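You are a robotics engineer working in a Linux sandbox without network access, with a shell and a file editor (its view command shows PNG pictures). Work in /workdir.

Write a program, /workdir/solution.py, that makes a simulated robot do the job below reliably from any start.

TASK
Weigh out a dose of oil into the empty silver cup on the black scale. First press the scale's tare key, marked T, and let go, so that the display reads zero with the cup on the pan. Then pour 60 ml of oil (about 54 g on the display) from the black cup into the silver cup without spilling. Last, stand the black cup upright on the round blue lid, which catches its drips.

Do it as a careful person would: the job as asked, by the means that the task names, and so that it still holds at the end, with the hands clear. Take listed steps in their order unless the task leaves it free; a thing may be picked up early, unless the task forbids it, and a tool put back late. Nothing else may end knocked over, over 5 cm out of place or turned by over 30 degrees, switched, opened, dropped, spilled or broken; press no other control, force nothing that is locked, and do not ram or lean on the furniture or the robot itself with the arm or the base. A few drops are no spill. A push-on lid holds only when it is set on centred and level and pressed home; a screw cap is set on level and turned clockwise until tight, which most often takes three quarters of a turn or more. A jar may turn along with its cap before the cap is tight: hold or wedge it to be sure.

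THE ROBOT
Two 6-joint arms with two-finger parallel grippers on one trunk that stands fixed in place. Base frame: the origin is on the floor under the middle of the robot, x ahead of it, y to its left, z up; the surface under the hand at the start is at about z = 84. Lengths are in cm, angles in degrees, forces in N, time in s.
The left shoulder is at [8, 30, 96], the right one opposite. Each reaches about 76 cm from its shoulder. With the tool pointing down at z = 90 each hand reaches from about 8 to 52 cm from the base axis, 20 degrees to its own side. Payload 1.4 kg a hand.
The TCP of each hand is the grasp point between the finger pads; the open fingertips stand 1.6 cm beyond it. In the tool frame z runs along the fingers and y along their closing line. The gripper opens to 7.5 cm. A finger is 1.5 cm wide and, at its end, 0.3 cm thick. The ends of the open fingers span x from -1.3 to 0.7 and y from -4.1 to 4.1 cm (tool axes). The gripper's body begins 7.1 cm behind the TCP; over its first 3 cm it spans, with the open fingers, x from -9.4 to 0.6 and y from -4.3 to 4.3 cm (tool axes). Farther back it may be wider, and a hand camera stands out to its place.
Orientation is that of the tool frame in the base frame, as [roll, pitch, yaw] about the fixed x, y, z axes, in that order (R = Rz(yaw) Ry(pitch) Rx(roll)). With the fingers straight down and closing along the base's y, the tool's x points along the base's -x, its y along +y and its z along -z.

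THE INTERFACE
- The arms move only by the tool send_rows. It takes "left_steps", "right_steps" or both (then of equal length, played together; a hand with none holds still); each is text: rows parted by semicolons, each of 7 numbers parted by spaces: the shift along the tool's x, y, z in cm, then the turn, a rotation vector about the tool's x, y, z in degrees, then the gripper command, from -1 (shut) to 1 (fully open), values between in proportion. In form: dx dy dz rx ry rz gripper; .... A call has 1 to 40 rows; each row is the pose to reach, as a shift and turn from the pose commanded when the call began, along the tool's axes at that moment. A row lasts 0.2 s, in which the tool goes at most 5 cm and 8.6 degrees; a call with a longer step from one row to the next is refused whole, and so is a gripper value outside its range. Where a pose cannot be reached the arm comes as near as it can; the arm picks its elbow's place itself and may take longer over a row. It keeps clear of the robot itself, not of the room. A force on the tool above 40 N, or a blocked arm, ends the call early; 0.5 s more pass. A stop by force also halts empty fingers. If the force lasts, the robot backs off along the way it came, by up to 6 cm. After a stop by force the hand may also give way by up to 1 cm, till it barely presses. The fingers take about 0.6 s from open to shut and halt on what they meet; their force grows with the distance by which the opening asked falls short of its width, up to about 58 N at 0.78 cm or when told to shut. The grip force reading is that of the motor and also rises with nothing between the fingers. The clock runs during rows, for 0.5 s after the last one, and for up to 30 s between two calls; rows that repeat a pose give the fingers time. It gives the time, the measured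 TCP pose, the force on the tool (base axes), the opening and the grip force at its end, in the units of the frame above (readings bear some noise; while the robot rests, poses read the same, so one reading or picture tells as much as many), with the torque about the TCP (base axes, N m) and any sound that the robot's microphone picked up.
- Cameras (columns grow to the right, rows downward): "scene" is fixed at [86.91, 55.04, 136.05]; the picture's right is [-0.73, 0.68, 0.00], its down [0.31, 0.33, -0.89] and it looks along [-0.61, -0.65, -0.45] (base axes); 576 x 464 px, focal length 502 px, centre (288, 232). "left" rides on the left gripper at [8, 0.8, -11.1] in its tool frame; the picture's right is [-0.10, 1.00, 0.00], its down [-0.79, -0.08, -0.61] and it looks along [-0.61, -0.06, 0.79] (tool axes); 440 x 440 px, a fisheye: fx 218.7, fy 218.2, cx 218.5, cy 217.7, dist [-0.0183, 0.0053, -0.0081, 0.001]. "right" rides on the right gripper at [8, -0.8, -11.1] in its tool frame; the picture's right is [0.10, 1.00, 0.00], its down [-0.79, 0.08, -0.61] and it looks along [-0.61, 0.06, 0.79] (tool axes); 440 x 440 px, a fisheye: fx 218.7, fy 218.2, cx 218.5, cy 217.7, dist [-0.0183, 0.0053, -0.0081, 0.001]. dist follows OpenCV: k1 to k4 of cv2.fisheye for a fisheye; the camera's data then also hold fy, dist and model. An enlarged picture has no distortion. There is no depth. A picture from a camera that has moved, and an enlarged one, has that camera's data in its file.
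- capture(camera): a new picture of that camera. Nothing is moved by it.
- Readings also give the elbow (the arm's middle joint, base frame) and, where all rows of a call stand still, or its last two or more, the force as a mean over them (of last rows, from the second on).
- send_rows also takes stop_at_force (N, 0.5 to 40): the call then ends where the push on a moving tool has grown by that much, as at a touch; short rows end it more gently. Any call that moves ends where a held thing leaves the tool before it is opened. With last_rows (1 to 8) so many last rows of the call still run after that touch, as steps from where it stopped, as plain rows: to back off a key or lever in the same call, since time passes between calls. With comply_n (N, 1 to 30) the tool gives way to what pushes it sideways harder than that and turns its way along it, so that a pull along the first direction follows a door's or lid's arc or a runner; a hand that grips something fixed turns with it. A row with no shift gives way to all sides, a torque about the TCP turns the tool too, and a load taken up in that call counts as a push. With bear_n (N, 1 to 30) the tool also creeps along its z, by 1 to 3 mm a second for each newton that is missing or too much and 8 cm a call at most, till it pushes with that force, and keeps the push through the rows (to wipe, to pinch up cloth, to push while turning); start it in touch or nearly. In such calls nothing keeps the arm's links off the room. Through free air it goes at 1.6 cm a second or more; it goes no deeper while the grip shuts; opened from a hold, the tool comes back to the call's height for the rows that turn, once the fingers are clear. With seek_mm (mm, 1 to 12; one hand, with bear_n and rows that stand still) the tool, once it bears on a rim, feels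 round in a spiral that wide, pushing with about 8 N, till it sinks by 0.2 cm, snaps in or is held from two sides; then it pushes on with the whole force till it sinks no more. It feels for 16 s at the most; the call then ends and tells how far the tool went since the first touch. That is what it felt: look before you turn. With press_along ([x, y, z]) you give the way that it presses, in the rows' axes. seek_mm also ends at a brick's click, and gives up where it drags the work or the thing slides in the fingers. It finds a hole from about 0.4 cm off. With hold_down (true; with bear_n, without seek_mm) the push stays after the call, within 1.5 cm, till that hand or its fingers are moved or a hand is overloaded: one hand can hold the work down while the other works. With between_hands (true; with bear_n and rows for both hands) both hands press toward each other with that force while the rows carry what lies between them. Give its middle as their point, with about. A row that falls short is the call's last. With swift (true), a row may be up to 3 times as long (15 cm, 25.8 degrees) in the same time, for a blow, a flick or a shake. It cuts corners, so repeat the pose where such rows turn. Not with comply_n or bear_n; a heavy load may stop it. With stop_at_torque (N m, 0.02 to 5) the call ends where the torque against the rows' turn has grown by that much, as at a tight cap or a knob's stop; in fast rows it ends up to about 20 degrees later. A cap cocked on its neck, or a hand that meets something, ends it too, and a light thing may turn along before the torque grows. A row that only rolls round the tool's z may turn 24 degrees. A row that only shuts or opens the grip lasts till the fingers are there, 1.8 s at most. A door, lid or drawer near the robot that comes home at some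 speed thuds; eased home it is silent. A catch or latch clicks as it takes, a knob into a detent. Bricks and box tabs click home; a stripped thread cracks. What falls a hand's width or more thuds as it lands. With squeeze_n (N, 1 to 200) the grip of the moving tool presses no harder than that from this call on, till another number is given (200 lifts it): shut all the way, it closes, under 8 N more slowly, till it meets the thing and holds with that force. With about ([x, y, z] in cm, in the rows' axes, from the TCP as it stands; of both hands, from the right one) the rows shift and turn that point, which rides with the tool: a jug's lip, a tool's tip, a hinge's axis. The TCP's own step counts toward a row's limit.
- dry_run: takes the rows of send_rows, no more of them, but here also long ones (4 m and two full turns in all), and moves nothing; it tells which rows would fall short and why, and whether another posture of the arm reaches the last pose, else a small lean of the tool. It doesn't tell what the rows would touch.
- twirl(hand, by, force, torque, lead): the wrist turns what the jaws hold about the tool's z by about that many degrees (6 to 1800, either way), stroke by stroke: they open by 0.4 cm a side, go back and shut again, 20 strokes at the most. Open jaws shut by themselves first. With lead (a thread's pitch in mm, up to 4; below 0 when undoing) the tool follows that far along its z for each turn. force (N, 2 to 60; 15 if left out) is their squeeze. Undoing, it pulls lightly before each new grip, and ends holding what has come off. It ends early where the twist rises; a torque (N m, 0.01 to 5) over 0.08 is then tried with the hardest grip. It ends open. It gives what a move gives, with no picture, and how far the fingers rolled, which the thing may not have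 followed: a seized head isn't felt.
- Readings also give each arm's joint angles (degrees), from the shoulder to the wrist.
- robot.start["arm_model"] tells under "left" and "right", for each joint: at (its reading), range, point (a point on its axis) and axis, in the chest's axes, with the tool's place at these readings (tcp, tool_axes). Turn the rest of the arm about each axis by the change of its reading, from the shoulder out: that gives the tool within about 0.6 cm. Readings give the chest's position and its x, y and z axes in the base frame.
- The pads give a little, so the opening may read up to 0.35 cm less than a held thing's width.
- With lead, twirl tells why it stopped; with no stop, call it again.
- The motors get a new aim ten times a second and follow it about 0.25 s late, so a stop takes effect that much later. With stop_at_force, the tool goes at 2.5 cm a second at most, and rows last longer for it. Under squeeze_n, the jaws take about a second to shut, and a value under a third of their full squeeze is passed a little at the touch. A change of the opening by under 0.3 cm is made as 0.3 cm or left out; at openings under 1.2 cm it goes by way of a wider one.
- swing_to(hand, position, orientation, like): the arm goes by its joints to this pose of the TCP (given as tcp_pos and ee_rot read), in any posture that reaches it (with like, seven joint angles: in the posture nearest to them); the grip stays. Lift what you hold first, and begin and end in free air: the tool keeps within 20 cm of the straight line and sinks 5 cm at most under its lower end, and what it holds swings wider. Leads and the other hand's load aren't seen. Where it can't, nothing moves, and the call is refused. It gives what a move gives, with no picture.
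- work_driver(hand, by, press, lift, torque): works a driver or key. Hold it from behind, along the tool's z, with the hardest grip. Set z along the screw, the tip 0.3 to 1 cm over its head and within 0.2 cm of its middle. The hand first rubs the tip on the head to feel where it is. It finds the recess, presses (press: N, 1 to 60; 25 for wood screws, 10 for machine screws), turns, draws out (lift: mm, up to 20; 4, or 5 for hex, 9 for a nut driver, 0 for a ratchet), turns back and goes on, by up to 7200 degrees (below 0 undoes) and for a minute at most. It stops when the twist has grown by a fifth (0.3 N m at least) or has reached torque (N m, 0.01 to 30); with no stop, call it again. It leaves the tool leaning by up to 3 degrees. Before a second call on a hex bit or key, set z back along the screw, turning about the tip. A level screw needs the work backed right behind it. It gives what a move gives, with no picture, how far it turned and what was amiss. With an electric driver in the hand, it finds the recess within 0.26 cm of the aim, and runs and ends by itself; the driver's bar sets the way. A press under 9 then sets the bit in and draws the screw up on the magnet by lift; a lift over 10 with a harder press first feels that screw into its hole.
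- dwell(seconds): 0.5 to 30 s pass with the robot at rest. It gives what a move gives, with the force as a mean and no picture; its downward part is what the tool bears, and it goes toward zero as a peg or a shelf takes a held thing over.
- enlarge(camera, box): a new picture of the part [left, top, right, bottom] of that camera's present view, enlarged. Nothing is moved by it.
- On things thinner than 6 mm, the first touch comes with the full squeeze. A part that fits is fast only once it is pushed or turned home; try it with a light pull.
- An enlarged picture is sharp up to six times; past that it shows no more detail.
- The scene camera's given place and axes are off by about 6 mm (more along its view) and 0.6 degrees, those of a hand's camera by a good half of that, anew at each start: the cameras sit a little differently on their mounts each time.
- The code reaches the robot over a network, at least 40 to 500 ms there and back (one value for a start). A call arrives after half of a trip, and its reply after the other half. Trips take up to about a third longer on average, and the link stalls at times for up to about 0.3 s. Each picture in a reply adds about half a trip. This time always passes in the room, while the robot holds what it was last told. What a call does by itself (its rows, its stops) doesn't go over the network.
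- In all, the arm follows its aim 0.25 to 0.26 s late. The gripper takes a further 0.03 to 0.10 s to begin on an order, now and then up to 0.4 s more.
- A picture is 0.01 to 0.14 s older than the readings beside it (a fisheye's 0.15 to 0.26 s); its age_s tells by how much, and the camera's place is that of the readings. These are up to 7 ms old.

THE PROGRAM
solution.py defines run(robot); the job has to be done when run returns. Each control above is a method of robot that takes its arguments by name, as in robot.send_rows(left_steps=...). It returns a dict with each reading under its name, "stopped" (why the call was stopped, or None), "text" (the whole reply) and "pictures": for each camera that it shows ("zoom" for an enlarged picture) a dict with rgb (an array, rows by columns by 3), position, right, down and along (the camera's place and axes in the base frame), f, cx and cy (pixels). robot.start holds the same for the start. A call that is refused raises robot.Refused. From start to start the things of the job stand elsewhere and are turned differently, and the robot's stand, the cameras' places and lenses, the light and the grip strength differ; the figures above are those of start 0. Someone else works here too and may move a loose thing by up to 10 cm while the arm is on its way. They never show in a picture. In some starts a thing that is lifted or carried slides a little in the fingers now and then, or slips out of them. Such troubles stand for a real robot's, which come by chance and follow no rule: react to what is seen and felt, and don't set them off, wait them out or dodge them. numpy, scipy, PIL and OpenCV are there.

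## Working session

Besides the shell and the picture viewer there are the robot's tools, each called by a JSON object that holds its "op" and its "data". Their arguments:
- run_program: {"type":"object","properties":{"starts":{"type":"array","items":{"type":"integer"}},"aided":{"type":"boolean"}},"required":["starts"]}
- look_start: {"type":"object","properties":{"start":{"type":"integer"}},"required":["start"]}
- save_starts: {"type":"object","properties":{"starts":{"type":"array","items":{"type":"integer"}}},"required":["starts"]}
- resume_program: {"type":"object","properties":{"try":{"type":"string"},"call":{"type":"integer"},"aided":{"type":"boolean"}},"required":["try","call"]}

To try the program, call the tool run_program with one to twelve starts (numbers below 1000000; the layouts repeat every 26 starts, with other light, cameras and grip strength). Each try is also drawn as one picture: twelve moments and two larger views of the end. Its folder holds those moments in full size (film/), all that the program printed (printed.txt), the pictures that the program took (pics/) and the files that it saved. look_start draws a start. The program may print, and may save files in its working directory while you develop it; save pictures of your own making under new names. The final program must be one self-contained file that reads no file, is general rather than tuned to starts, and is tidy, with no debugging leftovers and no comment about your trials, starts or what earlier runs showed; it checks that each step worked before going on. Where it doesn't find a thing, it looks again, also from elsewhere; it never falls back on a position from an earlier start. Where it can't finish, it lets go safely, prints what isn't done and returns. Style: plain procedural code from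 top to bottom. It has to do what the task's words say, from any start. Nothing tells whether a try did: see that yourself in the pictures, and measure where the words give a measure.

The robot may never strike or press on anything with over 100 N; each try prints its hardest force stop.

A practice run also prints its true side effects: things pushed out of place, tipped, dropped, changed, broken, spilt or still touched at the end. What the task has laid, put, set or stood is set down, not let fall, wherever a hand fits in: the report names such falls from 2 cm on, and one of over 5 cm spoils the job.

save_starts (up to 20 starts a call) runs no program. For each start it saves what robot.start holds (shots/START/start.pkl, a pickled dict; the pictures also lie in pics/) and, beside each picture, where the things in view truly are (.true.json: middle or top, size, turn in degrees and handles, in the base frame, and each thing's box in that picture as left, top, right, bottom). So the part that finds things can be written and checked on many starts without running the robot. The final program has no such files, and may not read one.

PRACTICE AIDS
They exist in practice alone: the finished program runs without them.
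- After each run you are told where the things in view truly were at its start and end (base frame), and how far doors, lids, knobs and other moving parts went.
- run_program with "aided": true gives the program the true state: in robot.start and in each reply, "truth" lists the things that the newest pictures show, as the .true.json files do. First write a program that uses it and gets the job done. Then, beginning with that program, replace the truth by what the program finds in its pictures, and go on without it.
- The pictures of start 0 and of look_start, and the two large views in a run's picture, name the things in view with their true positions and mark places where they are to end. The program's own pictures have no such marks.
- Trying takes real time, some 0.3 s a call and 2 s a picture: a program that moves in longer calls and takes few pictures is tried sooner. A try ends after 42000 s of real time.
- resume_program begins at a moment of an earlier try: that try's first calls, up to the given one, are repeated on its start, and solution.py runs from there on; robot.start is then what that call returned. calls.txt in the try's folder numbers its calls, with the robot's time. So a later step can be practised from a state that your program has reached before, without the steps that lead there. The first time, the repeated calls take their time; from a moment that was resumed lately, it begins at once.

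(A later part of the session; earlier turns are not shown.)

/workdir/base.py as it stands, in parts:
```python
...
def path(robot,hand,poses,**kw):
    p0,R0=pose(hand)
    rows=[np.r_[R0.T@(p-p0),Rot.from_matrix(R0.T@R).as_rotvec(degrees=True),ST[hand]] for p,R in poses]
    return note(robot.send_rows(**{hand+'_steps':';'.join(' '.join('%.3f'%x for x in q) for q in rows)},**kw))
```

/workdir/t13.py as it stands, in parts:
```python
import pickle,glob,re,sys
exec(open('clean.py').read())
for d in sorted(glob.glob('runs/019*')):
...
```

{"op": "run_program", "data": {"starts": [531739,218675,633003,306509,678519,589264,717967,631389,556540,452624,25759,717000]}}

```text
start 531739: the program ran to its end; ended at 216 s after 190 calls; force stops 0; side effects: none; picture: runs/020_start531739/film.png
truly, at the start (base frame, cm): kitchen scale tare button middle [39.4, -22.5, 85.9], slid to -0.0 (shut 0.0, open 0.2); drip cup middle [31.0, -6.0, 88.0], turned 179.0 degrees; oil cup middle [49.8, -17.0, 89.3], turned 0.0 degrees; grease tub lid middle [55.0, 4.0, 84.6], turned 0.0 degrees; drill chart middle [39.0, 15.0, 84.0], its own corners [[32.2, 4.1, 84.0], [46.9, 4.9, 84.0], [45.8, 25.9, 84.0], [31.1, 25.1, 84.0]], 100% lying open; counting scale middle [48.0, -17.0, 84.9], turned -90.0 degrees; route card pasted on hardboard middle [55.0, -41.0, 84.2], turned -86.0 degrees; inspection bench middle drawer middle [45.0, 25.0, 68.2], slid to 0.0 (shut 0.0, open 38.0); inspection bench right drawer middle [45.0, -22.0, 68.2], slid to 0.0 (shut 0.0, open 38.0); clutch tester lever middle [61.0, 13.6, 95.4], turned to -0.0 degrees (shut 0.0, open 70.0); route card pasted on hardboard middle [55.0, -57.0, 84.2], turned -86.0 degrees; rubber stamp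 middle [70.0, -41.0, 87.9], turned -90.0 degrees; test report middle [39.5, -68.0, 84.0], its own corners [[31.7, -78.2, 84.0], [46.5, -78.8, 84.0], [47.3, -57.8, 84.0], [32.5, -57.2, 84.0]], 100% lying open; nut tray middle [76.0, -17.0, 86.0], turned -90.0 degrees; flange nut middle [78.8, -23.0, 85.2], turned -78.0 degrees; ink pad middle [72.0, -55.0, 84.7], turned -90.0 degrees
truly, at the end (base frame, cm): kitchen scale tare button middle [39.4, -22.5, 85.9], slid to -0.0 (shut 0.0, open 0.2); drip cup middle [54.9, 3.7, 89.2], turned 158.0 degrees; oil cup middle [49.8, -17.0, 89.3], turned 0.0 degrees; grease tub lid middle [55.0, 4.0, 84.6], turned 0.0 degrees; drill chart middle [39.0, 15.0, 84.0], its own corners [[32.2, 4.1, 84.0], [46.9, 4.9, 84.0], [45.8, 25.9, 84.0], [31.1, 25.1, 84.0]], 100% lying open; counting scale middle [48.0, -17.0, 84.9], turned -90.0 degrees; clutch tester lever middle [61.0, 13.6, 95.4], turned to -0.0 degrees (shut 0.0, open 70.0); flange nut middle [73.2, -11.0, 85.2], turned -70.0 degrees; inspection bench middle drawer middle [45.0, 25.0, 68.2], slid to 0.0 (shut 0.0, open 38.0); flange nut middle [73.2, -17.0, 85.2], turned -87.0 degrees; nut tray middle [76.0, -17.0, 86.0], turned -90.0 degrees; flange nut middle [73.2, -23.0, 85.2], turned -79.0 degrees; flange nut middle [78.8, -11.0, 85.2], turned -110.0 degrees; inspection bench right drawer middle [45.0, -22.0, 68.2], slid to 0.0 (shut 0.0, open 38.0); second short gas spring rod middle [38.0, 71.0, 90.5], slid to -0.0 (shut 0.0, open 1.8)
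truly, parts that move: kitchen scale tare button slides from 0 (shut) to 2 (open) mm: -0 at the start, -0 to -0 on the way, -0 at the end; inspection bench middle drawer slides from 0 (shut) to 380 (open) mm: 0 at the start, 0 to 0 on the way, 0 at the end; inspection bench right drawer slides from 0 (shut) to 380 (open) mm: 0 at the start, 0 to 0 on the way, 0 at the end; clutch tester lever turns from 0 (shut) to 70 (open) degrees: -0 at the start, -0 to -0 on the way, -0 at the end; second short gas spring rod slides from 0 (shut) to 18 (open) mm: -0 at the start, -0 to -0 on the way, -0 at the end
Done: the display read 53 g.

start 218675: the program ran to its end; ended at 246 s after 168 calls; force stops 0; side effects: none; picture: runs/020_start218675/film.png
truly, at the start (base frame, cm): kitchen scale tare button middle [39.4, -12.5, 85.9], slid to -0.0 (shut 0.0, open 0.2); drip cup middle [32.4, 8.5, 88.0], turned 173.0 degrees; oil cup middle [49.8, -7.0, 89.3], turned 0.0 degrees; grease tub lid middle [55.0, 14.0, 84.6], turned 0.0 degrees; drill chart middle [39.0, 25.0, 84.0], its own corners [[32.2, 14.1, 84.0], [46.9, 14.9, 84.0], [45.8, 35.9, 84.0], [31.1, 35.1, 84.0]], 100% lying open; route card pasted on hardboard middle [55.0, -31.0, 84.2], turned -86.0 degrees; inspection bench middle drawer middle [45.0, 35.0, 68.2], slid to 0.0 (shut 0.0, open 38.0); route card pasted on hardboard middle [55.0, -47.0, 84.2], turned -86.0 degrees; clutch tester lever middle [61.0, 23.6, 95.4], turned to -0.0 degrees (shut 0.0, open 70.0); counting scale middle [48.0, -7.0, 84.9], turned -90.0 degrees; inspection bench right drawer middle [45.0, -12.0, 68.2], slid to 0.0 (shut 0.0, open 38.0); test report middle [39.5, -58.0, 84.0], its own corners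 [[31.7, -68.2, 84.0], [46.5, -68.8, 84.0], [47.3, -47.8, 84.0], [32.5, -47.2, 84.0]], 100% lying open; rubber stamp middle [70.0, -31.0, 87.9], turned -90.0 degrees; ink pad middle [72.0, -45.0, 84.7], turned -90.0 degrees; flange nut middle [73.2, -7.0, 85.2], turned -87.0 degrees; flange nut middle [78.8, -13.0, 85.2], turned -78.0 degrees
truly, at the end (base frame, cm): kitchen scale tare button middle [39.4, -12.5, 85.9], slid to -0.0 (shut 0.0, open 0.2); drip cup middle [55.4, 14.6, 89.2], turned 166.0 degrees; oil cup middle [49.8, -7.0, 89.3], turned 0.0 degrees; grease tub lid middle [55.0, 14.0, 84.6], turned 0.0 degrees; drill chart middle [39.0, 25.0, 84.0], its own corners [[32.2, 14.1, 84.0], [46.9, 14.9, 84.0], [45.8, 35.9, 84.0], [31.1, 35.1, 84.0]], 100% lying open; counting scale middle [48.0, -7.0, 84.9], turned -90.0 degrees; clutch tester lever middle [61.0, 23.6, 95.4], turned to -0.0 degrees (shut 0.0, open 70.0); inspection bench middle drawer middle [45.0, 35.0, 68.2], slid to 0.0 (shut 0.0, open 38.0); flange nut middle [73.2, -1.0, 85.2], turned -70.0 degrees; flange nut middle [73.2, -7.0, 85.2], turned -87.0 degrees; flange nut middle [73.2, -13.0, 85.2], turned -79.0 degrees; nut tray middle [76.0, -7.0, 86.0], turned -90.0 degrees; route card pasted on hardboard middle [55.0, -31.0, 84.2], turned -86.0 degrees; inspection bench right drawer middle [45.0, -12.0, 68.2], slid to 0.0 (shut 0.0, open 38.0)
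truly, parts that move: kitchen scale tare button slides from 0 (shut) to 2 (open) mm: -0 at the start, -0 to 0.2 on the way, -0 at the end; inspection bench middle drawer slides from 0 (shut) to 380 (open) mm: 0 at the start, 0 to 0 on the way, 0 at the end; clutch tester lever turns from 0 (shut) to 70 (open) degrees: -0 at the start, -0 to -0 on the way, -0 at the end; inspection bench right drawer slides from 0 (shut) to 380 (open) mm: 0 at the start, 0 to 0 on the way, 0 at the end
Done: the display read 53 g.

start 633003: the program ran to its end; ended at 198 s after 184 calls; force stops 0; side effects: none; picture: runs/020_start633003/film.png
truly, at the start (base frame, cm): kitchen scale tare button middle [49.4, -12.5, 85.9], slid to -0.0 (shut 0.0, open 0.2); drip cup middle [41.8, 4.3, 88.0], turned -107.0 degrees; oil cup middle [59.8, -7.0, 89.3], turned 0.0 degrees; grease tub lid middle [65.0, 14.0, 84.6], turned 0.0 degrees; drill chart middle [49.0, 25.0, 84.0], its own corners [[42.2, 14.1, 84.0], [56.9, 14.9, 84.0], [55.8, 35.9, 84.0], [41.1, 35.1, 84.0]], 100% lying open; route card pasted on hardboard middle [65.0, -31.0, 84.2], turned -86.0 degrees; inspection bench middle drawer middle [55.0, 35.0, 68.2], slid to 0.0 (shut 0.0, open 38.0); counting scale middle [58.0, -7.0, 84.9], turned -90.0 degrees; test report middle [49.5, -58.0, 84.0], its own corners [[41.7, -68.2, 84.0], [56.5, -68.8, 84.0], [57.3, -47.8, 84.0], [42.5, -47.2, 84.0]], 100% lying open; route card pasted on hardboard middle [65.0, -47.0, 84.2], turned -86.0 degrees; inspection bench right drawer middle [55.0, -12.0, 68.2], slid to 0.0 (shut 0.0, open 38.0); clutch tester lever middle [71.0, 23.6, 95.4], turned to -0.0 degrees (shut 0.0, open 70.0); rubber stamp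 middle [80.0, -31.0, 87.9], turned -90.0 degrees; ink pad middle [82.0, -45.0, 84.7], turned -90.0 degrees
truly, at the end (base frame, cm): kitchen scale tare button middle [49.4, -12.5, 85.9], slid to -0.0 (shut 0.0, open 0.2); drip cup middle [65.6, 14.1, 89.2], turned -113.0 degrees; oil cup middle [59.8, -7.0, 89.3], turned 0.0 degrees; grease tub lid middle [65.1, 14.1, 84.6], turned 0.0 degrees; drill chart middle [49.0, 25.0, 84.0], its own corners [[42.2, 14.1, 84.0], [56.9, 14.9, 84.0], [55.8, 35.9, 84.0], [41.1, 35.1, 84.0]], 100% lying open; counting scale middle [58.0, -7.0, 84.9], turned -90.0 degrees; clutch tester lever middle [71.0, 23.6, 95.4], turned to -0.0 degrees (shut 0.0, open 70.0); inspection bench middle drawer middle [55.0, 35.0, 68.2], slid to 0.0 (shut 0.0, open 38.0); route card pasted on hardboard middle [65.0, -31.0, 84.2], turned -86.0 degrees
truly, parts that move: kitchen scale tare button slides from 0 (shut) to 2 (open) mm: -0 at the start, -0 to 1 on the way, -0 at the end; inspection bench middle drawer slides from 0 (shut) to 380 (open) mm: 0 at the start, 0 to 0 on the way, 0 at the end; inspection bench right drawer slides from 0 (shut) to 380 (open) mm: 0 at the start, 0 to 0 on the way, 0 at the end; clutch tester lever turns from 0 (shut) to 70 (open) degrees: -0 at the start, -0 to -0 on the way, -0 at the end
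Done: the display read 55 g.

start 306509: the program ran to its end; ended at 262 s after 172 calls; force stops 0; side effects: none; picture: runs/020_start306509/film.png
truly, at the start (base frame, cm): kitchen scale tare button middle [49.4, -12.5, 85.9], slid to -0.0 (shut 0.0, open 0.2); drip cup middle [45.1, 8.6, 88.0], turned -168.0 degrees; oil cup middle [59.8, -7.0, 89.3], turned 0.0 degrees; grease tub lid middle [65.0, 14.0, 84.6], turned 0.0 degrees; drill chart middle [49.0, 25.0, 84.0], its own corners [[42.2, 14.1, 84.0], [56.9, 14.9, 84.0], [55.8, 35.9, 84.0], [41.1, 35.1, 84.0]], 100% lying open; route card pasted on hardboard middle [65.0, -31.0, 84.2], turned -86.0 degrees; inspection bench middle drawer middle [55.0, 35.0, 68.2], slid to 0.0 (shut 0.0, open 38.0); counting scale middle [58.0, -7.0, 84.9], turned -90.0 degrees; test report middle [49.5, -58.0, 84.0], its own corners [[41.7, -68.2, 84.0], [56.5, -68.8, 84.0], [57.3, -47.8, 84.0], [42.5, -47.2, 84.0]], 100% lying open; route card pasted on hardboard middle [65.0, -47.0, 84.2], turned -86.0 degrees; inspection bench right drawer middle [55.0, -12.0, 68.2], slid to 0.0 (shut 0.0, open 38.0); clutch tester lever middle [71.0, 23.6, 95.4], turned to -0.0 degrees (shut 0.0, open 70.0); rubber stamp middle [80.0, -31.0, 87.9], turned -90.0 degrees; ink pad middle [82.0, -45.0, 84.7], turned -90.0 degrees
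truly, at the end (base frame, cm): kitchen scale tare button middle [49.4, -12.5, 85.9], slid to -0.0 (shut 0.0, open 0.2); drip cup middle [65.8, 14.3, 89.2], turned 179.0 degrees; oil cup middle [59.8, -7.0, 89.3], turned 0.0 degrees; grease tub lid middle [65.0, 14.0, 84.6], turned 0.0 degrees; drill chart middle [49.0, 25.0, 84.0], its own corners [[42.2, 14.1, 84.0], [56.9, 14.9, 84.0], [55.8, 35.9, 84.0], [41.1, 35.1, 84.0]], 100% lying open; counting scale middle [58.0, -7.0, 84.9], turned -90.0 degrees; clutch tester lever middle [71.0, 23.6, 95.4], turned to -0.0 degrees (shut 0.0, open 70.0); inspection bench middle drawer middle [55.0, 35.0, 68.2], slid to 0.0 (shut 0.0, open 38.0)
truly, parts that move: kitchen scale tare button slides from 0 (shut) to 2 (open) mm: -0 at the start, -0 to -0 on the way, -0 at the end; inspection bench middle drawer slides from 0 (shut) to 380 (open) mm: 0 at the start, 0 to 0 on the way, 0 at the end; inspection bench right drawer slides from 0 (shut) to 380 (open) mm: 0 at the start, 0 to 0 on the way, 0 at the end; clutch tester lever turns from 0 (shut) to 70 (open) degrees: -0 at the start, -0 to -0 on the way, -0 at the end
Done: the display read 54 g.

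start 678519: the program ran to its end; ended at 250 s after 271 calls; force stops 0; side effects: none; picture: runs/020_start678519/film.png
truly, at the start (base frame, cm): kitchen scale tare button middle [49.4, -12.5, 85.9], slid to -0.0 (shut 0.0, open 0.2); drip cup middle [44.8, 7.2, 88.0], turned 155.0 degrees; oil cup middle [59.8, -7.0, 89.3], turned 0.0 degrees; grease tub lid middle [65.0, 14.0, 84.6], turned 0.0 degrees; drill chart middle [49.0, 25.0, 84.0], its own corners [[42.2, 14.1, 84.0], [56.9, 14.9, 84.0], [55.8, 35.9, 84.0], [41.1, 35.1, 84.0]], 100% lying open; inspection bench middle drawer middle [55.0, 35.0, 68.2], slid to 0.0 (shut 0.0, open 38.0); route card pasted on hardboard middle [65.0, -31.0, 84.2], turned -86.0 degrees; counting scale middle [58.0, -7.0, 84.9], turned -90.0 degrees; test report middle [49.5, -58.0, 84.0], its own corners [[41.7, -68.2, 84.0], [56.5, -68.8, 84.0], [57.3, -47.8, 84.0], [42.5, -47.2, 84.0]], 100% lying open; inspection bench right drawer middle [55.0, -12.0, 68.2], slid to 0.0 (shut 0.0, open 38.0); route card pasted on hardboard middle [65.0, -47.0, 84.2], turned -86.0 degrees; clutch tester lever middle [71.0, 23.6, 95.4], turned to -0.0 degrees (shut 0.0, open 70.0); rubber stamp middle [80.0, -31.0, 87.9], turned -90.0 degrees
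truly, at the end (base frame, cm): kitchen scale tare button middle [49.4, -12.5, 85.9], slid to -0.0 (shut 0.0, open 0.2); drip cup middle [64.5, 13.4, 89.2], turned 145.0 degrees; oil cup middle [59.8, -7.0, 89.3], turned 0.0 degrees; grease tub lid middle [65.0, 14.0, 84.6], turned 0.0 degrees; drill chart middle [49.0, 25.0, 84.0], its own corners [[42.2, 14.1, 84.0], [56.9, 14.9, 84.0], [55.8, 35.9, 84.0], [41.1, 35.1, 84.0]], 100% lying open; counting scale middle [58.0, -7.0, 84.9], turned -90.0 degrees; clutch tester lever middle [71.0, 23.6, 95.4], turned to -0.0 degrees (shut 0.0, open 70.0); inspection bench middle drawer middle [55.0, 35.0, 68.2], slid to 0.0 (shut 0.0, open 38.0); route card pasted on hardboard middle [65.0, -31.0, 84.2], turned -86.0 degrees; flange nut middle [83.2, -1.0, 85.2], turned -70.0 degrees; flange nut middle [83.2, -7.0, 85.2], turned -87.0 degrees
truly, parts that move: kitchen scale tare button slides from 0 (shut) to 2 (open) mm: -0 at the start, -0 to -0 on the way, -0 at the end; inspection bench middle drawer slides from 0 (shut) to 380 (open) mm: 0 at the start, 0 to 0 on the way, 0 at the end; inspection bench right drawer slides from 0 (shut) to 380 (open) mm: 0 at the start, 0 to 0 on the way, 0 at the end; clutch tester lever turns from 0 (shut) to 70 (open) degrees: -0 at the start, -0 to -0 on the way, -0 at the end
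Done: the display read 54 g.

start 589264: the program ran to its end; ended at 247 s after 185 calls; force stops 0; side effects: none; picture: runs/020_start589264/film.png
truly, at the start (base frame, cm): kitchen scale tare button middle [39.4, -17.5, 85.9], slid to -0.0 (shut 0.0, open 0.2); drip cup middle [41.8, 2.6, 88.0], turned -139.0 degrees; oil cup middle [49.8, -12.0, 89.3], turned 0.0 degrees; grease tub lid middle [55.0, 9.0, 84.6], turned 0.0 degrees; drill chart middle [39.0, 20.0, 84.0], its own corners [[32.2, 9.1, 84.0], [46.9, 9.9, 84.0], [45.8, 30.9, 84.0], [31.1, 30.1, 84.0]], 100% lying open; route card pasted on hardboard middle [55.0, -36.0, 84.2], turned -86.0 degrees; counting scale middle [48.0, -12.0, 84.9], turned -90.0 degrees; clutch tester lever middle [61.0, 18.6, 95.4], turned to -0.0 degrees (shut 0.0, open 70.0); route card pasted on hardboard middle [55.0, -52.0, 84.2], turned -86.0 degrees; rubber stamp middle [70.0, -36.0, 87.9], turned -90.0 degrees; test report middle [39.5, -63.0, 84.0], its own corners [[31.7, -73.2, 84.0], [46.5, -73.8, 84.0], [47.3, -52.8, 84.0], [32.5, -52.2, 84.0]], 100% lying open; flange nut middle [73.2, -18.0, 85.2], turned -79.0 degrees; ink pad middle [72.0, -50.0, 84.7], turned -90.0 degrees; flange nut middle [73.2, -12.0, 85.2], turned -87.0 degrees; nut tray middle [76.0, -12.0, 86.0], turned -90.0 degrees; flange nut middle [78.8, -18.0, 85.2], turned -78.0 degrees
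truly, at the end (base frame, cm): kitchen scale tare button middle [39.4, -17.5, 85.9], slid to -0.0 (shut 0.0, open 0.2); drip cup middle [56.4, 10.9, 89.2], turned -146.0 degrees; oil cup middle [49.8, -12.0, 89.3], turned 0.0 degrees; grease tub lid middle [55.0, 9.0, 84.6], turned 0.0 degrees; drill chart middle [39.0, 20.0, 84.0], its own corners [[32.2, 9.1, 84.0], [46.9, 9.9, 84.0], [45.8, 30.9, 84.0], [31.1, 30.1, 84.0]], 100% lying open; counting scale middle [48.0, -12.0, 84.9], turned -90.0 degrees; clutch tester lever middle [61.0, 18.6, 95.4], turned to -0.0 degrees (shut 0.0, open 70.0); flange nut middle [73.2, -6.0, 85.2], turned -70.0 degrees; flange nut middle [73.2, -12.0, 85.2], turned -87.0 degrees; flange nut middle [73.2, -18.0, 85.2], turned -79.0 degrees; nut tray middle [76.0, -12.0, 86.0], turned -90.0 degrees; flange nut middle [78.8, -6.0, 85.2], turned -110.0 degrees
truly, parts that move: kitchen scale tare button slides from 0 (shut) to 2 (open) mm: -0 at the start, -0 to 1.2 on the way, -0 at the end; clutch tester lever turns from 0 (shut) to 70 (open) degrees: -0 at the start, -0 to -0 on the way, -0 at the end; inspection bench middle drawer slides from 0 (shut) to 380 (open) mm: 0 at the start, 0 to 0 on the way, 0 at the end; inspection bench right drawer slides from 0 (shut) to 380 (open) mm: 0 at the start, 0 to 0 on the way, 0 at the end
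Done: the display read 55 g.

start 717967: the program ran to its end; ended at 291 s after 274 calls; force stops 0; side effects: none; picture: runs/020_start717967/film.png
truly, at the start (base frame, cm): kitchen scale tare button middle [44.4, -22.5, 85.9], slid to -0.0 (shut 0.0, open 0.2); drip cup middle [37.0, -6.8, 88.0], turned -101.0 degrees; oil cup middle [54.8, -17.0, 89.3], turned 0.0 degrees; grease tub lid middle [60.0, 4.0, 84.6], turned 0.0 degrees; drill chart middle [44.0, 15.0, 84.0], its own corners [[37.2, 4.1, 84.0], [51.9, 4.9, 84.0], [50.8, 25.9, 84.0], [36.1, 25.1, 84.0]], 100% lying open; counting scale middle [53.0, -17.0, 84.9], turned -90.0 degrees; route card pasted on hardboard middle [60.0, -41.0, 84.2], turned -86.0 degrees; inspection bench middle drawer middle [50.0, 25.0, 68.2], slid to 0.0 (shut 0.0, open 38.0); inspection bench right drawer middle [50.0, -22.0, 68.2], slid to 0.0 (shut 0.0, open 38.0); clutch tester lever middle [66.0, 13.6, 95.4], turned to -0.0 degrees (shut 0.0, open 70.0); route card pasted on hardboard middle [60.0, -57.0, 84.2], turned -86.0 degrees; rubber stamp middle [75.0, -41.0, 87.9], turned -90.0 degrees; test report middle [44.5, -68.0, 84.0], its own corners [[36.7, -78.2, 84.0], [51.5, -78.8, 84.0], [52.3, -57.8, 84.0], [37.5, -57.2, 84.0]], 100% lying open; flange nut middle [78.2, -23.0, 85.2], turned -79.0 degrees; flange nut middle [78.2, -17.0, 85.2], turned -87.0 degrees; flange nut middle [78.2, -11.0, 85.2], turned -70.0 degrees
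truly, at the end (base frame, cm): kitchen scale tare button middle [44.4, -22.5, 85.9], slid to -0.0 (shut 0.0, open 0.2); drip cup middle [60.4, 4.2, 89.2], turned -95.0 degrees; oil cup middle [54.8, -17.0, 89.3], turned 0.0 degrees; grease tub lid middle [60.0, 4.0, 84.6], turned 0.0 degrees; drill chart middle [44.0, 15.0, 84.0], its own corners [[37.2, 4.1, 84.0], [51.9, 4.9, 84.0], [50.8, 25.9, 84.0], [36.1, 25.1, 84.0]], 100% lying open; counting scale middle [53.0, -17.0, 84.9], turned -90.0 degrees; clutch tester lever middle [66.0, 13.6, 95.4], turned to -0.0 degrees (shut 0.0, open 70.0); flange nut middle [78.2, -11.0, 85.2], turned -70.0 degrees; flange nut middle [78.2, -17.0, 85.2], turned -87.0 degrees; second short gas spring rod middle [43.0, 71.0, 90.5], slid to -0.0 (shut 0.0, open 1.8)
truly, parts that move: kitchen scale tare button slides from 0 (shut) to 2 (open) mm: -0 at the start, -0 to -0 on the way, -0 at the end; inspection bench middle drawer slides from 0 (shut) to 380 (open) mm: 0 at the start, 0 to 0 on the way, 0 at the end; inspection bench right drawer slides from 0 (shut) to 380 (open) mm: 0 at the start, 0 to 0 on the way, 0 at the end; clutch tester lever turns from 0 (shut) to 70 (open) degrees: -0 at the start, -0 to -0 on the way, -0 at the end; second short gas spring rod slides from 0 (shut) to 18 (open) mm: -0 at the start, -0 to -0 on the way, -0 at the end
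pour: the black cup slipped out of the fingers
pour: the black cup slipped out of the fingers
pour: the black cup slipped out of the fingers
pour: the black cup has slid too far in the fingers
Done: the display read 55 g.

start 631389: the program ran to its end; ended at 174 s after 178 calls; force stops 0; side effects: none; picture: runs/020_start631389/film.png
truly, at the start (base frame, cm): kitchen scale tare button middle [39.4, -17.5, 85.9], slid to -0.0 (shut 0.0, open 0.2); drip cup middle [42.2, 3.8, 88.0], turned -161.0 degrees; oil cup middle [49.8, -12.0, 89.3], turned 0.0 degrees; grease tub lid middle [55.0, 9.0, 84.6], turned 0.0 degrees; drill chart middle [39.0, 20.0, 84.0], its own corners [[32.2, 9.1, 84.0], [46.9, 9.9, 84.0], [45.8, 30.9, 84.0], [31.1, 30.1, 84.0]], 100% lying open; route card pasted on hardboard middle [55.0, -36.0, 84.2], turned -86.0 degrees; counting scale middle [48.0, -12.0, 84.9], turned -90.0 degrees; clutch tester lever middle [61.0, 18.6, 95.4], turned to -0.0 degrees (shut 0.0, open 70.0); route card pasted on hardboard middle [55.0, -52.0, 84.2], turned -86.0 degrees; rubber stamp middle [70.0, -36.0, 87.9], turned -90.0 degrees; test report middle [39.5, -63.0, 84.0], its own corners [[31.7, -73.2, 84.0], [46.5, -73.8, 84.0], [47.3, -52.8, 84.0], [32.5, -52.2, 84.0]], 100% lying open; flange nut middle [73.2, -18.0, 85.2], turned -79.0 degrees; ink pad middle [72.0, -50.0, 84.7], turned -90.0 degrees; flange nut middle [73.2, -12.0, 85.2], turned -87.0 degrees; nut tray middle [76.0, -12.0, 86.0], turned -90.0 degrees; flange nut middle [78.8, -18.0, 85.2], turned -78.0 degrees
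truly, at the end (base frame, cm): kitchen scale tare button middle [39.4, -17.5, 85.9], slid to -0.0 (shut 0.0, open 0.2); drip cup middle [55.6, 9.6, 89.2], turned -167.0 degrees; oil cup middle [49.8, -12.0, 89.3], turned 0.0 degrees; grease tub lid middle [55.0, 9.0, 84.6], turned 0.0 degrees; drill chart middle [39.0, 20.0, 84.0], its own corners [[32.2, 9.1, 84.0], [46.9, 9.9, 84.0], [45.8, 30.9, 84.0], [31.1, 30.1, 84.0]], 100% lying open; counting scale middle [48.0, -12.0, 84.9], turned -90.0 degrees; clutch tester lever middle [61.0, 18.6, 95.4], turned to -0.0 degrees (shut 0.0, open 70.0); flange nut middle [73.2, -6.0, 85.2], turned -70.0 degrees; flange nut middle [73.2, -12.0, 85.2], turned -87.0 degrees; flange nut middle [73.2, -18.0, 85.2], turned -79.0 degrees; nut tray middle [76.0, -12.0, 86.0], turned -90.0 degrees
truly, parts that move: kitchen scale tare button slides from 0 (shut) to 2 (open) mm: -0 at the start, -0 to 1.1 on the way, -0 at the end; clutch tester lever turns from 0 (shut) to 70 (open) degrees: -0 at the start, -0 to -0 on the way, -0 at the end; inspection bench middle drawer slides from 0 (shut) to 380 (open) mm: 0 at the start, 0 to 0 on the way, 0 at the end; inspection bench right drawer slides from 0 (shut) to 380 (open) mm: 0 at the start, 0 to 0 on the way, 0 at the end
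Done: the display read 55 g.

start 556540: the program ran to its end; ended at 177 s after 170 calls; force stops 0; side effects: none; picture: runs/020_start556540/film.png
truly, at the start (base frame, cm): kitchen scale tare button middle [44.4, -22.5, 85.9], slid to -0.0 (shut 0.0, open 0.2); drip cup middle [45.4, -0.4, 88.0], turned -59.0 degrees; oil cup middle [54.8, -17.0, 89.3], turned 0.0 degrees; grease tub lid middle [60.0, 4.0, 84.6], turned 0.0 degrees; drill chart middle [44.0, 15.0, 84.0], its own corners [[37.2, 4.1, 84.0], [51.9, 4.9, 84.0], [50.8, 25.9, 84.0], [36.1, 25.1, 84.0]], 100% lying open; counting scale middle [53.0, -17.0, 84.9], turned -90.0 degrees; route card pasted on hardboard middle [60.0, -41.0, 84.2], turned -86.0 degrees; inspection bench middle drawer middle [50.0, 25.0, 68.2], slid to 0.0 (shut 0.0, open 38.0); inspection bench right drawer middle [50.0, -22.0, 68.2], slid to 0.0 (shut 0.0, open 38.0); clutch tester lever middle [66.0, 13.6, 95.4], turned to -0.0 degrees (shut 0.0, open 70.0); route card pasted on hardboard middle [60.0, -57.0, 84.2], turned -86.0 degrees; rubber stamp middle [75.0, -41.0, 87.9], turned -90.0 degrees; test report middle [44.5, -68.0, 84.0], its own corners [[36.7, -78.2, 84.0], [51.5, -78.8, 84.0], [52.3, -57.8, 84.0], [37.5, -57.2, 84.0]], 100% lying open; flange nut middle [78.2, -23.0, 85.2], turned -79.0 degrees; flange nut middle [78.2, -17.0, 85.2], turned -87.0 degrees; short gas spring middle [43.0, 71.0, 87.0], turned -90.0 degrees
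truly, at the end (base frame, cm): kitchen scale tare button middle [44.4, -22.5, 85.9], slid to -0.0 (shut 0.0, open 0.2); drip cup middle [61.1, 4.5, 89.2], turned -62.0 degrees; oil cup middle [54.8, -17.0, 89.3], turned 0.0 degrees; grease tub lid middle [60.0, 4.0, 84.6], turned 0.0 degrees; drill chart middle [44.0, 15.0, 84.0], its own corners [[37.2, 4.1, 84.0], [51.9, 4.9, 84.0], [50.8, 25.9, 84.0], [36.1, 25.1, 84.0]], 100% lying open; counting scale middle [53.0, -17.0, 84.9], turned -90.0 degrees; clutch tester lever middle [66.0, 13.6, 95.4], turned to -0.0 degrees (shut 0.0, open 70.0); flange nut middle [78.2, -11.0, 85.2], turned -70.0 degrees; flange nut middle [78.2, -17.0, 85.2], turned -87.0 degrees; flange nut middle [78.2, -23.0, 85.2], turned -79.0 degrees; nut tray middle [81.0, -17.0, 86.0], turned -90.0 degrees
truly, parts that move: kitchen scale tare button slides from 0 (shut) to 2 (open) mm: -0 at the start, -0 to 0.1 on the way, -0 at the end; inspection bench middle drawer slides from 0 (shut) to 380 (open) mm: 0 at the start, 0 to 0 on the way, 0 at the end; inspection bench right drawer slides from 0 (shut) to 380 (open) mm: 0 at the start, 0 to 0 on the way, 0 at the end; clutch tester lever turns from 0 (shut) to 70 (open) degrees: -0 at the start, -0 to -0 on the way, -0 at the end; second short gas spring rod slides from 0 (shut) to 18 (open) mm: -0 at the start, -0 to -0 on the way, -0 at the end
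Done: the display read 53 g.

start 452624: the program ran to its end; ended at 266 s after 186 calls; force stops 0; side effects: none; picture: runs/020_start452624/film.png
truly, at the start (base frame, cm): kitchen scale tare button middle [44.4, -17.5, 85.9], slid to -0.0 (shut 0.0, open 0.2); drip cup middle [38.2, 2.7, 88.0], turned -136.0 degrees; oil cup middle [54.8, -12.0, 89.3], turned 0.0 degrees; grease tub lid middle [60.0, 9.0, 84.6], turned 0.0 degrees; drill chart middle [44.0, 20.0, 84.0], its own corners [[37.2, 9.1, 84.0], [51.9, 9.9, 84.0], [50.8, 30.9, 84.0], [36.1, 30.1, 84.0]], 100% lying open; route card pasted on hardboard middle [60.0, -36.0, 84.2], turned -86.0 degrees; counting scale middle [53.0, -12.0, 84.9], turned -90.0 degrees; inspection bench middle drawer middle [50.0, 30.0, 68.2], slid to 0.0 (shut 0.0, open 38.0); inspection bench right drawer middle [50.0, -17.0, 68.2], slid to 0.0 (shut 0.0, open 38.0); clutch tester lever middle [66.0, 18.6, 95.4], turned to -0.0 degrees (shut 0.0, open 70.0); route card pasted on hardboard middle [60.0, -52.0, 84.2], turned -86.0 degrees; test report middle [44.5, -63.0, 84.0], its own corners [[36.7, -73.2, 84.0], [51.5, -73.8, 84.0], [52.3, -52.8, 84.0], [37.5, -52.2, 84.0]], 100% lying open; rubber stamp middle [75.0, -36.0, 87.9], turned -90.0 degrees; flange nut middle [78.2, -18.0, 85.2], turned -79.0 degrees; ink pad middle [77.0, -50.0, 84.7], turned -90.0 degrees; flange nut middle [78.2, -12.0, 85.2], turned -87.0 degrees
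truly, at the end (base frame, cm): kitchen scale tare button middle [44.4, -17.5, 85.9], slid to -0.0 (shut 0.0, open 0.2); drip cup middle [59.9, 9.3, 89.2], turned -146.0 degrees; oil cup middle [54.8, -12.0, 89.3], turned 0.0 degrees; grease tub lid middle [60.0, 9.0, 84.6], turned 0.0 degrees; drill chart middle [44.0, 20.0, 84.0], its own corners [[37.2, 9.1, 84.0], [51.9, 9.9, 84.0], [50.8, 30.9, 84.0], [36.1, 30.1, 84.0]], 100% lying open; counting scale middle [53.0, -12.0, 84.9], turned -90.0 degrees; clutch tester lever middle [66.0, 18.6, 95.4], turned to -0.0 degrees (shut 0.0, open 70.0); flange nut middle [78.2, -6.0, 85.2], turned -70.0 degrees; flange nut middle [78.2, -12.0, 85.2], turned -87.0 degrees
truly, parts that move: kitchen scale tare button slides from 0 (shut) to 2 (open) mm: -0 at the start, -0 to -0 on the way, -0 at the end; inspection bench middle drawer slides from 0 (shut) to 380 (open) mm: 0 at the start, 0 to 0 on the way, 0 at the end; inspection bench right drawer slides from 0 (shut) to 380 (open) mm: 0 at the start, 0 to 0 on the way, 0 at the end; clutch tester lever turns from 0 (shut) to 70 (open) degrees: -0 at the start, -0 to -0 on the way, -0 at the end
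Done: the display read 54 g.

start 25759: the program ran to its end; ended at 223 s after 175 calls; force stops 0; side effects: none; picture: runs/020_start25759/film.png
truly, at the start (base frame, cm): kitchen scale tare button middle [44.4, -12.5, 85.9], slid to -0.0 (shut 0.0, open 0.2); drip cup middle [39.3, 8.1, 88.0], turned 64.0 degrees; oil cup middle [54.8, -7.0, 89.3], turned 0.0 degrees; grease tub lid middle [60.0, 14.0, 84.6], turned 0.0 degrees; drill chart middle [44.0, 25.0, 84.0], its own corners [[37.2, 14.1, 84.0], [51.9, 14.9, 84.0], [50.8, 35.9, 84.0], [36.1, 35.1, 84.0]], 100% lying open; route card pasted on hardboard middle [60.0, -31.0, 84.2], turned -86.0 degrees; inspection bench middle drawer middle [50.0, 35.0, 68.2], slid to 0.0 (shut 0.0, open 38.0); route card pasted on hardboard middle [60.0, -47.0, 84.2], turned -86.0 degrees; counting scale middle [53.0, -7.0, 84.9], turned -90.0 degrees; clutch tester lever middle [66.0, 23.6, 95.4], turned to -0.0 degrees (shut 0.0, open 70.0); test report middle [44.5, -58.0, 84.0], its own corners [[36.7, -68.2, 84.0], [51.5, -68.8, 84.0], [52.3, -47.8, 84.0], [37.5, -47.2, 84.0]], 100% lying open; inspection bench right drawer middle [50.0, -12.0, 68.2], slid to 0.0 (shut 0.0, open 38.0); rubber stamp middle [75.0, -31.0, 87.9], turned -90.0 degrees; ink pad middle [77.0, -45.0, 84.7], turned -90.0 degrees
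truly, at the end (base frame, cm): kitchen scale tare button middle [44.4, -12.5, 85.9], slid to -0.0 (shut 0.0, open 0.2); drip cup middle [60.0, 14.5, 89.2], turned 47.0 degrees; oil cup middle [54.8, -7.0, 89.3], turned 0.0 degrees; grease tub lid middle [60.0, 14.0, 84.6], turned 0.0 degrees; drill chart middle [44.0, 25.0, 84.0], its own corners [[37.2, 14.1, 84.0], [51.9, 14.9, 84.0], [50.8, 35.9, 84.0], [36.1, 35.1, 84.0]], 100% lying open; counting scale middle [53.0, -7.0, 84.9], turned -90.0 degrees; clutch tester lever middle [66.0, 23.6, 95.4], turned to -0.0 degrees (shut 0.0, open 70.0); route card pasted on hardboard middle [60.0, -31.0, 84.2], turned -86.0 degrees
truly, parts that move: kitchen scale tare button slides from 0 (shut) to 2 (open) mm: -0 at the start, -0 to -0 on the way, -0 at the end; inspection bench middle drawer slides from 0 (shut) to 380 (open) mm: 0 at the start, 0 to 0 on the way, 0 at the end; clutch tester lever turns from 0 (shut) to 70 (open) degrees: -0 at the start, -0 to -0 on the way, -0 at the end; inspection bench right drawer slides from 0 (shut) to 380 (open) mm: 0 at the start, 0 to 0 on the way, 0 at the end
Done: the display read 53 g.

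start 717000: the program ran to its end; ended at 184 s after 175 calls; force stops 0; side effects: none; picture: runs/020_start717000/film.png
truly, at the start (base frame, cm): kitchen scale tare button middle [44.4, -22.5, 85.9], slid to -0.0 (shut 0.0, open 0.2); drip cup middle [45.4, -1.3, 88.0], turned 126.0 degrees; oil cup middle [54.8, -17.0, 89.3], turned 0.0 degrees; grease tub lid middle [60.0, 4.0, 84.6], turned 0.0 degrees; drill chart middle [44.0, 15.0, 84.0], its own corners [[37.2, 4.1, 84.0], [51.9, 4.9, 84.0], [50.8, 25.9, 84.0], [36.1, 25.1, 84.0]], 100% lying open; counting scale middle [53.0, -17.0, 84.9], turned -90.0 degrees; inspection bench middle drawer middle [50.0, 25.0, 68.2], slid to 0.0 (shut 0.0, open 38.0); route card pasted on hardboard middle [60.0, -41.0, 84.2], turned -86.0 degrees; inspection bench right drawer middle [50.0, -22.0, 68.2], slid to 0.0 (shut 0.0, open 38.0); clutch tester lever middle [66.0, 13.6, 95.4], turned to -0.0 degrees (shut 0.0, open 70.0); route card pasted on hardboard middle [60.0, -57.0, 84.2], turned -86.0 degrees; rubber stamp middle [75.0, -41.0, 87.9], turned -90.0 degrees; test report middle [44.5, -68.0, 84.0], its own corners [[36.7, -78.2, 84.0], [51.5, -78.8, 84.0], [52.3, -57.8, 84.0], [37.5, -57.2, 84.0]], 100% lying open; flange nut middle [78.2, -23.0, 85.2], turned -79.0 degrees; flange nut middle [78.2, -17.0, 85.2], turned -87.0 degrees; flange nut middle [78.2, -11.0, 85.2], turned -70.0 degrees
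truly, at the end (base frame, cm): kitchen scale tare button middle [44.4, -22.5, 85.9], slid to -0.0 (shut 0.0, open 0.2); drip cup middle [61.2, 4.0, 89.2], turned 125.0 degrees; oil cup middle [54.8, -17.0, 89.3], turned 0.0 degrees; grease tub lid middle [60.0, 4.0, 84.6], turned 0.0 degrees; drill chart middle [44.0, 15.0, 84.0], its own corners [[37.2, 4.1, 84.0], [51.9, 4.9, 84.0], [50.8, 25.9, 84.0], [36.1, 25.1, 84.0]], 100% lying open; counting scale middle [53.0, -17.0, 84.9], turned -90.0 degrees; clutch tester lever middle [66.0, 13.6, 95.4], turned to -0.0 degrees (shut 0.0, open 70.0); flange nut middle [78.2, -11.0, 85.2], turned -70.0 degrees; flange nut middle [78.2, -17.0, 85.2], turned -87.0 degrees; nut tray middle [81.0, -17.0, 86.0], turned -90.0 degrees; flange nut middle [78.2, -23.0, 85.2], turned -79.0 degrees
truly, parts that move: kitchen scale tare button slides from 0 (shut) to 2 (open) mm: -0 at the start, -0 to 1 on the way, -0 at the end; inspection bench middle drawer slides from 0 (shut) to 380 (open) mm: 0 at the start, 0 to 0 on the way, 0 at the end; inspection bench right drawer slides from 0 (shut) to 380 (open) mm: 0 at the start, 0 to 0 on the way, 0 at the end; clutch tester lever turns from 0 (shut) to 70 (open) degrees: -0 at the start, -0 to -0 on the way, -0 at the end; second short gas spring rod slides from 0 (shut) to 18 (open) mm: -0 at the start, -0 to -0 on the way, -0 at the end
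Done: the display read 55 g.
```

```bash
cd /workdir; cmp solution.py runs/020_start531739/solution.py && echo same; ls runs/020_start531739 ; ls runs/020_start531739/pics | head -20; ls runs/020_start531739/pics | wc -l; sed -n 1,40p runs/020_start531739/calls.txt | cut -c1-200
```

```text
same
calls.txt
film
film.png
pics
printed.txt
solution.py
000_left.json
000_left.png
000_right.json
000_right.png
000_scene.json
000_scene.png
005_right.json
005_right.png
009_right.json
009_right.png
011_right.json
011_right.png
017_right.json
017_right.png
018_zoom.json
018_zoom.png
019_zoom.json
019_zoom.png
022_zoom.json
022_zoom.png
176
1 2.3 s send_rows
2 6.2 s send_rows
3 8.5 s send_rows
4 8.7 s capture
5 12.9 s send_rows
6 14.0 s send_rows
7 14.2 s capture
8 15.9 s send_rows
9 16.1 s capture
10 17.5 s send_rows
11 19.5 s send_rows
12 21.0 s send_rows
13 22.7 s dwell
14 22.9 s capture
15 23.2 s enlarge
16 23.5 s enlarge
17 25.3 s dwell
18 25.6 s enlarge
19 26.8 s send_rows
20 30.1 s send_rows
21 30.3 s dry_run
22 30.5 s dry_run
23 30.7 s dry_run
24 30.9 s dry_run
25 31.1 s dry_run
26 34.6 s send_rows
27 34.8 s capture
28 35.2 s dry_run
29 35.4 s dry_run
30 35.6 s dry_run
31 35.8 s dry_run
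32 36.0 s dry_run
33 37.3 s send_rows
34 37.5 s capture
35 39.5 s send_rows
36 39.7 s capture
37 41.4 s send_rows
38 42.6 s send_rows
39 43.7 s send_rows
40 44.0 s capture
```

View /workdir/runs/020_start589264/film.png

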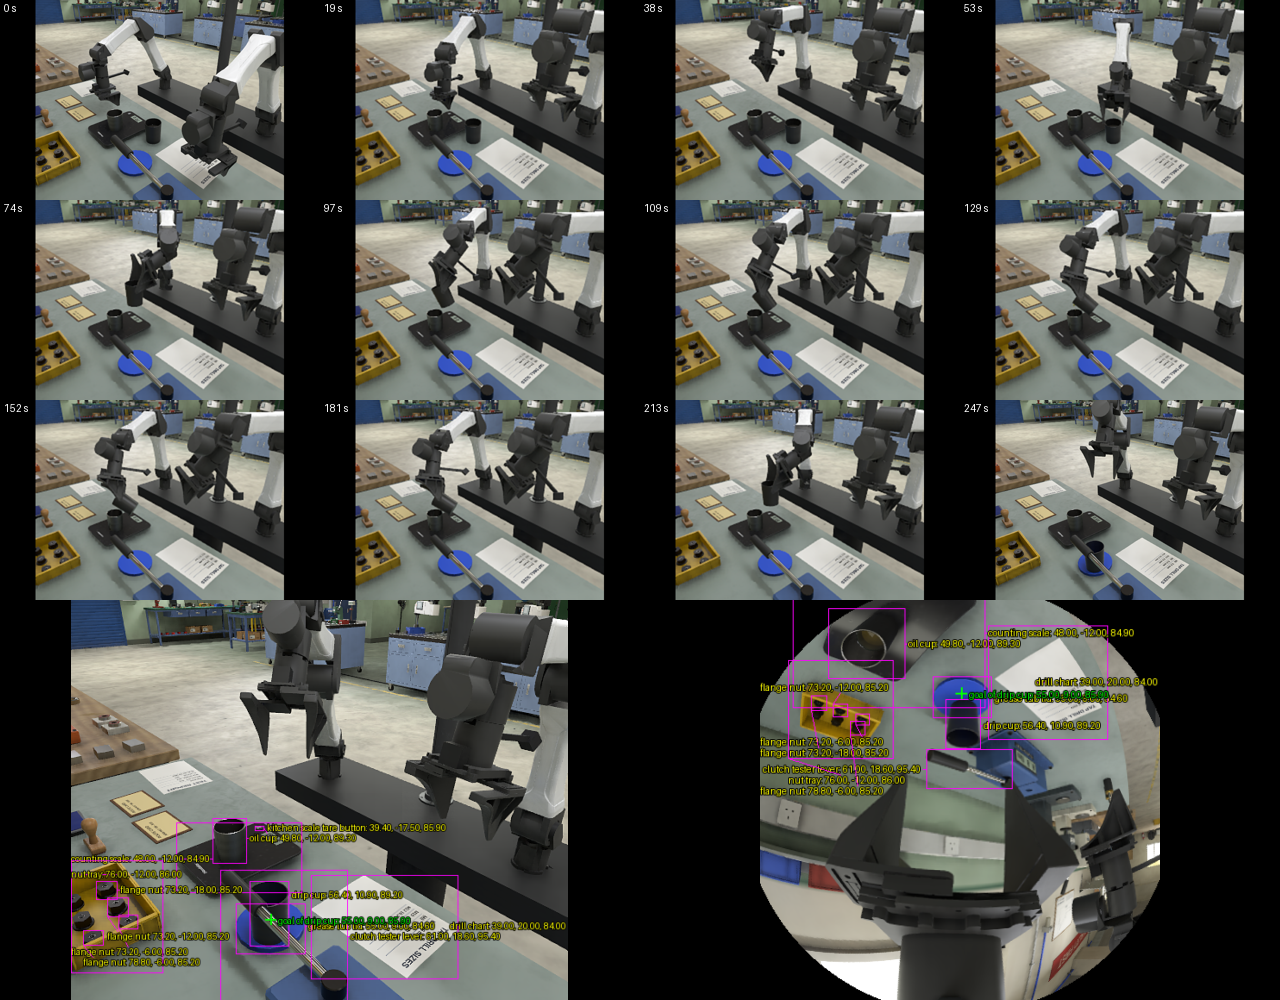

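```bash
cd /workdir; cat > chk.py <<'E'
import sys,glob,json,os,numpy as np,cv2
exec(open('clean.py').read())
def load(f):
    j=json.load(open(f[:-4]+'.json')); p={k:(np.array(v) if isinstance(v,list) else v) for k,v in j.items()}
    p['rgb']=cv2.imread(f)[...,::-1]; return p
rows=[]
for d in sorted(glob.glob('runs/'+sys.argv[1]+'*')):
    fs=sorted(glob.glob(d+'/pics/*.png'),key=lambda f:int(os.path.basename(f).split('_')[0]))
    z=[f for f in fs if 'zoom' in f]; r=[f for f in fs if 'right' in f]
    n=lambda f:int(os.path.basename(f).split('_')[0])
    before=[f for f in r if n(f)<n(z[0])][-3]
    tiles=[]
    for f,crop in((before,1),(z[2],0),(z[-1],0),(r[-1],0)):
        im=cv2.imread(f)[::-1,::-1]
        if crop: im=im[200:440,60:300]
        if f==z[-1]: im=np.rot90(im,-1)
        tiles.append(cv2.resize(np.ascontiguousarray(im),(170,170),interpolation=cv2.INTER_AREA))
    t=np.hstack(tiles); cv2.putText(t,d.split('start')[1],(3,12),0,0.45,(60,60,255),1); rows.append(t)
while len(rows)%2: rows.append(rows[0]*0)
cv2.imwrite('v/a.png',np.vstack([np.hstack(rows[i:i+2]) for i in range(0,len(rows),2)]))
E
python3 chk.py 020
```

```text
(no output)
```

View /workdir/v/a.png

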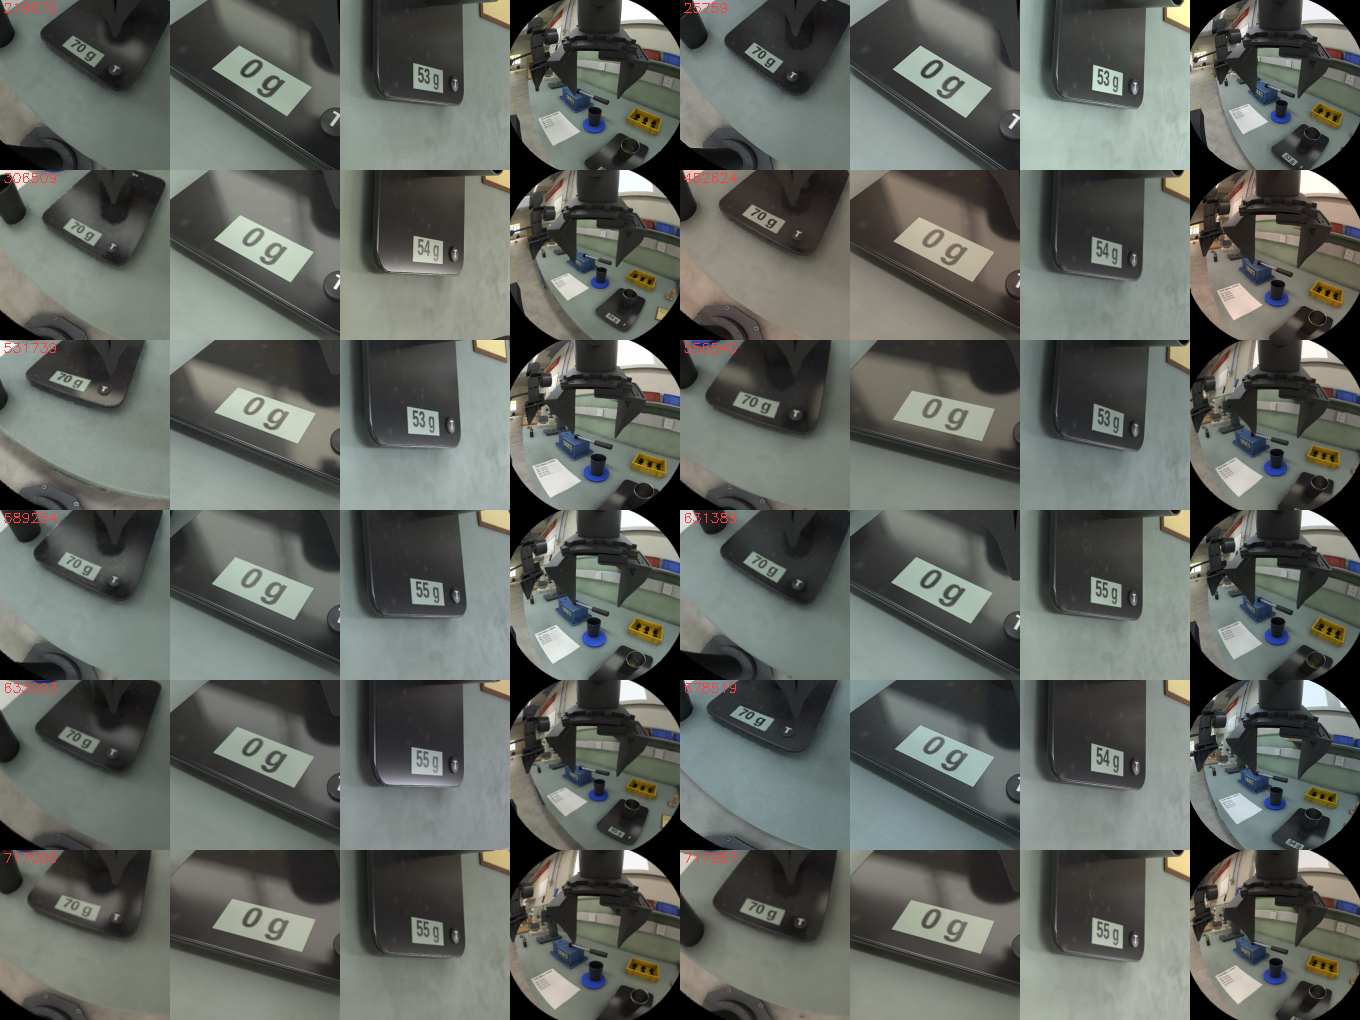

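```bash
cd /workdir; cat > seq.py <<'E'
import sys,glob,os,numpy as np,cv2
d,size,cols,sl=sys.argv[1],int(sys.argv[2]),int(sys.argv[3]),sys.argv[4]
fs=sorted(glob.glob('runs/'+d+'/pics/*right.png'),key=lambda f:int(os.path.basename(f).split('_')[0]))
fs=eval('fs['+sl+']'); ims=[]
for f in fs:
    im=cv2.resize(np.ascontiguousarray(cv2.imread(f)[::-1,::-1]),(size,size),interpolation=cv2.INTER_AREA)
    cv2.putText(im,os.path.basename(f)[:3],(3,12),0,0.45,(60,60,255),1); ims.append(im)
while len(ims)%cols: ims.append(ims[0]*0)
cv2.imwrite(sys.argv[5],np.vstack([np.hstack(ims[i:i+cols]) for i in range(0,len(ims),cols)]))
E
python3 seq.py 020_start589264 400 3 -6: v/a.png; python3 seq.py 020_start717967 190 7 5:40 v/b.png; tail -32 runs/020_start589264/calls.txt | tr '\n' ';'
```

```text
154 193.2 s send_rows;155 193.6 s enlarge;156 195.6 s dwell;157 196.0 s enlarge;158 198.0 s dwell;159 198.5 s enlarge;160 202.2 s send_rows;161 202.5 s enlarge;162 204.6 s dwell;163 204.9 s enlarge;164 208.2 s send_rows;165 213.5 s send_rows;166 218.5 s send_rows;167 220.1 s send_rows;168 220.5 s capture;169 223.1 s send_rows;170 224.5 s send_rows;171 225.7 s send_rows;172 226.1 s capture;173 228.6 s send_rows;174 229.8 s send_rows;175 231.2 s send_rows;176 232.4 s send_rows;177 233.8 s send_rows;178 235.0 s send_rows;179 236.3 s send_rows;180 237.7 s send_rows;181 240.0 s send_rows;182 243.3 s send_rows;183 246.2 s send_rows;184 246.6 s capture;185 247.1 s capture;
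```

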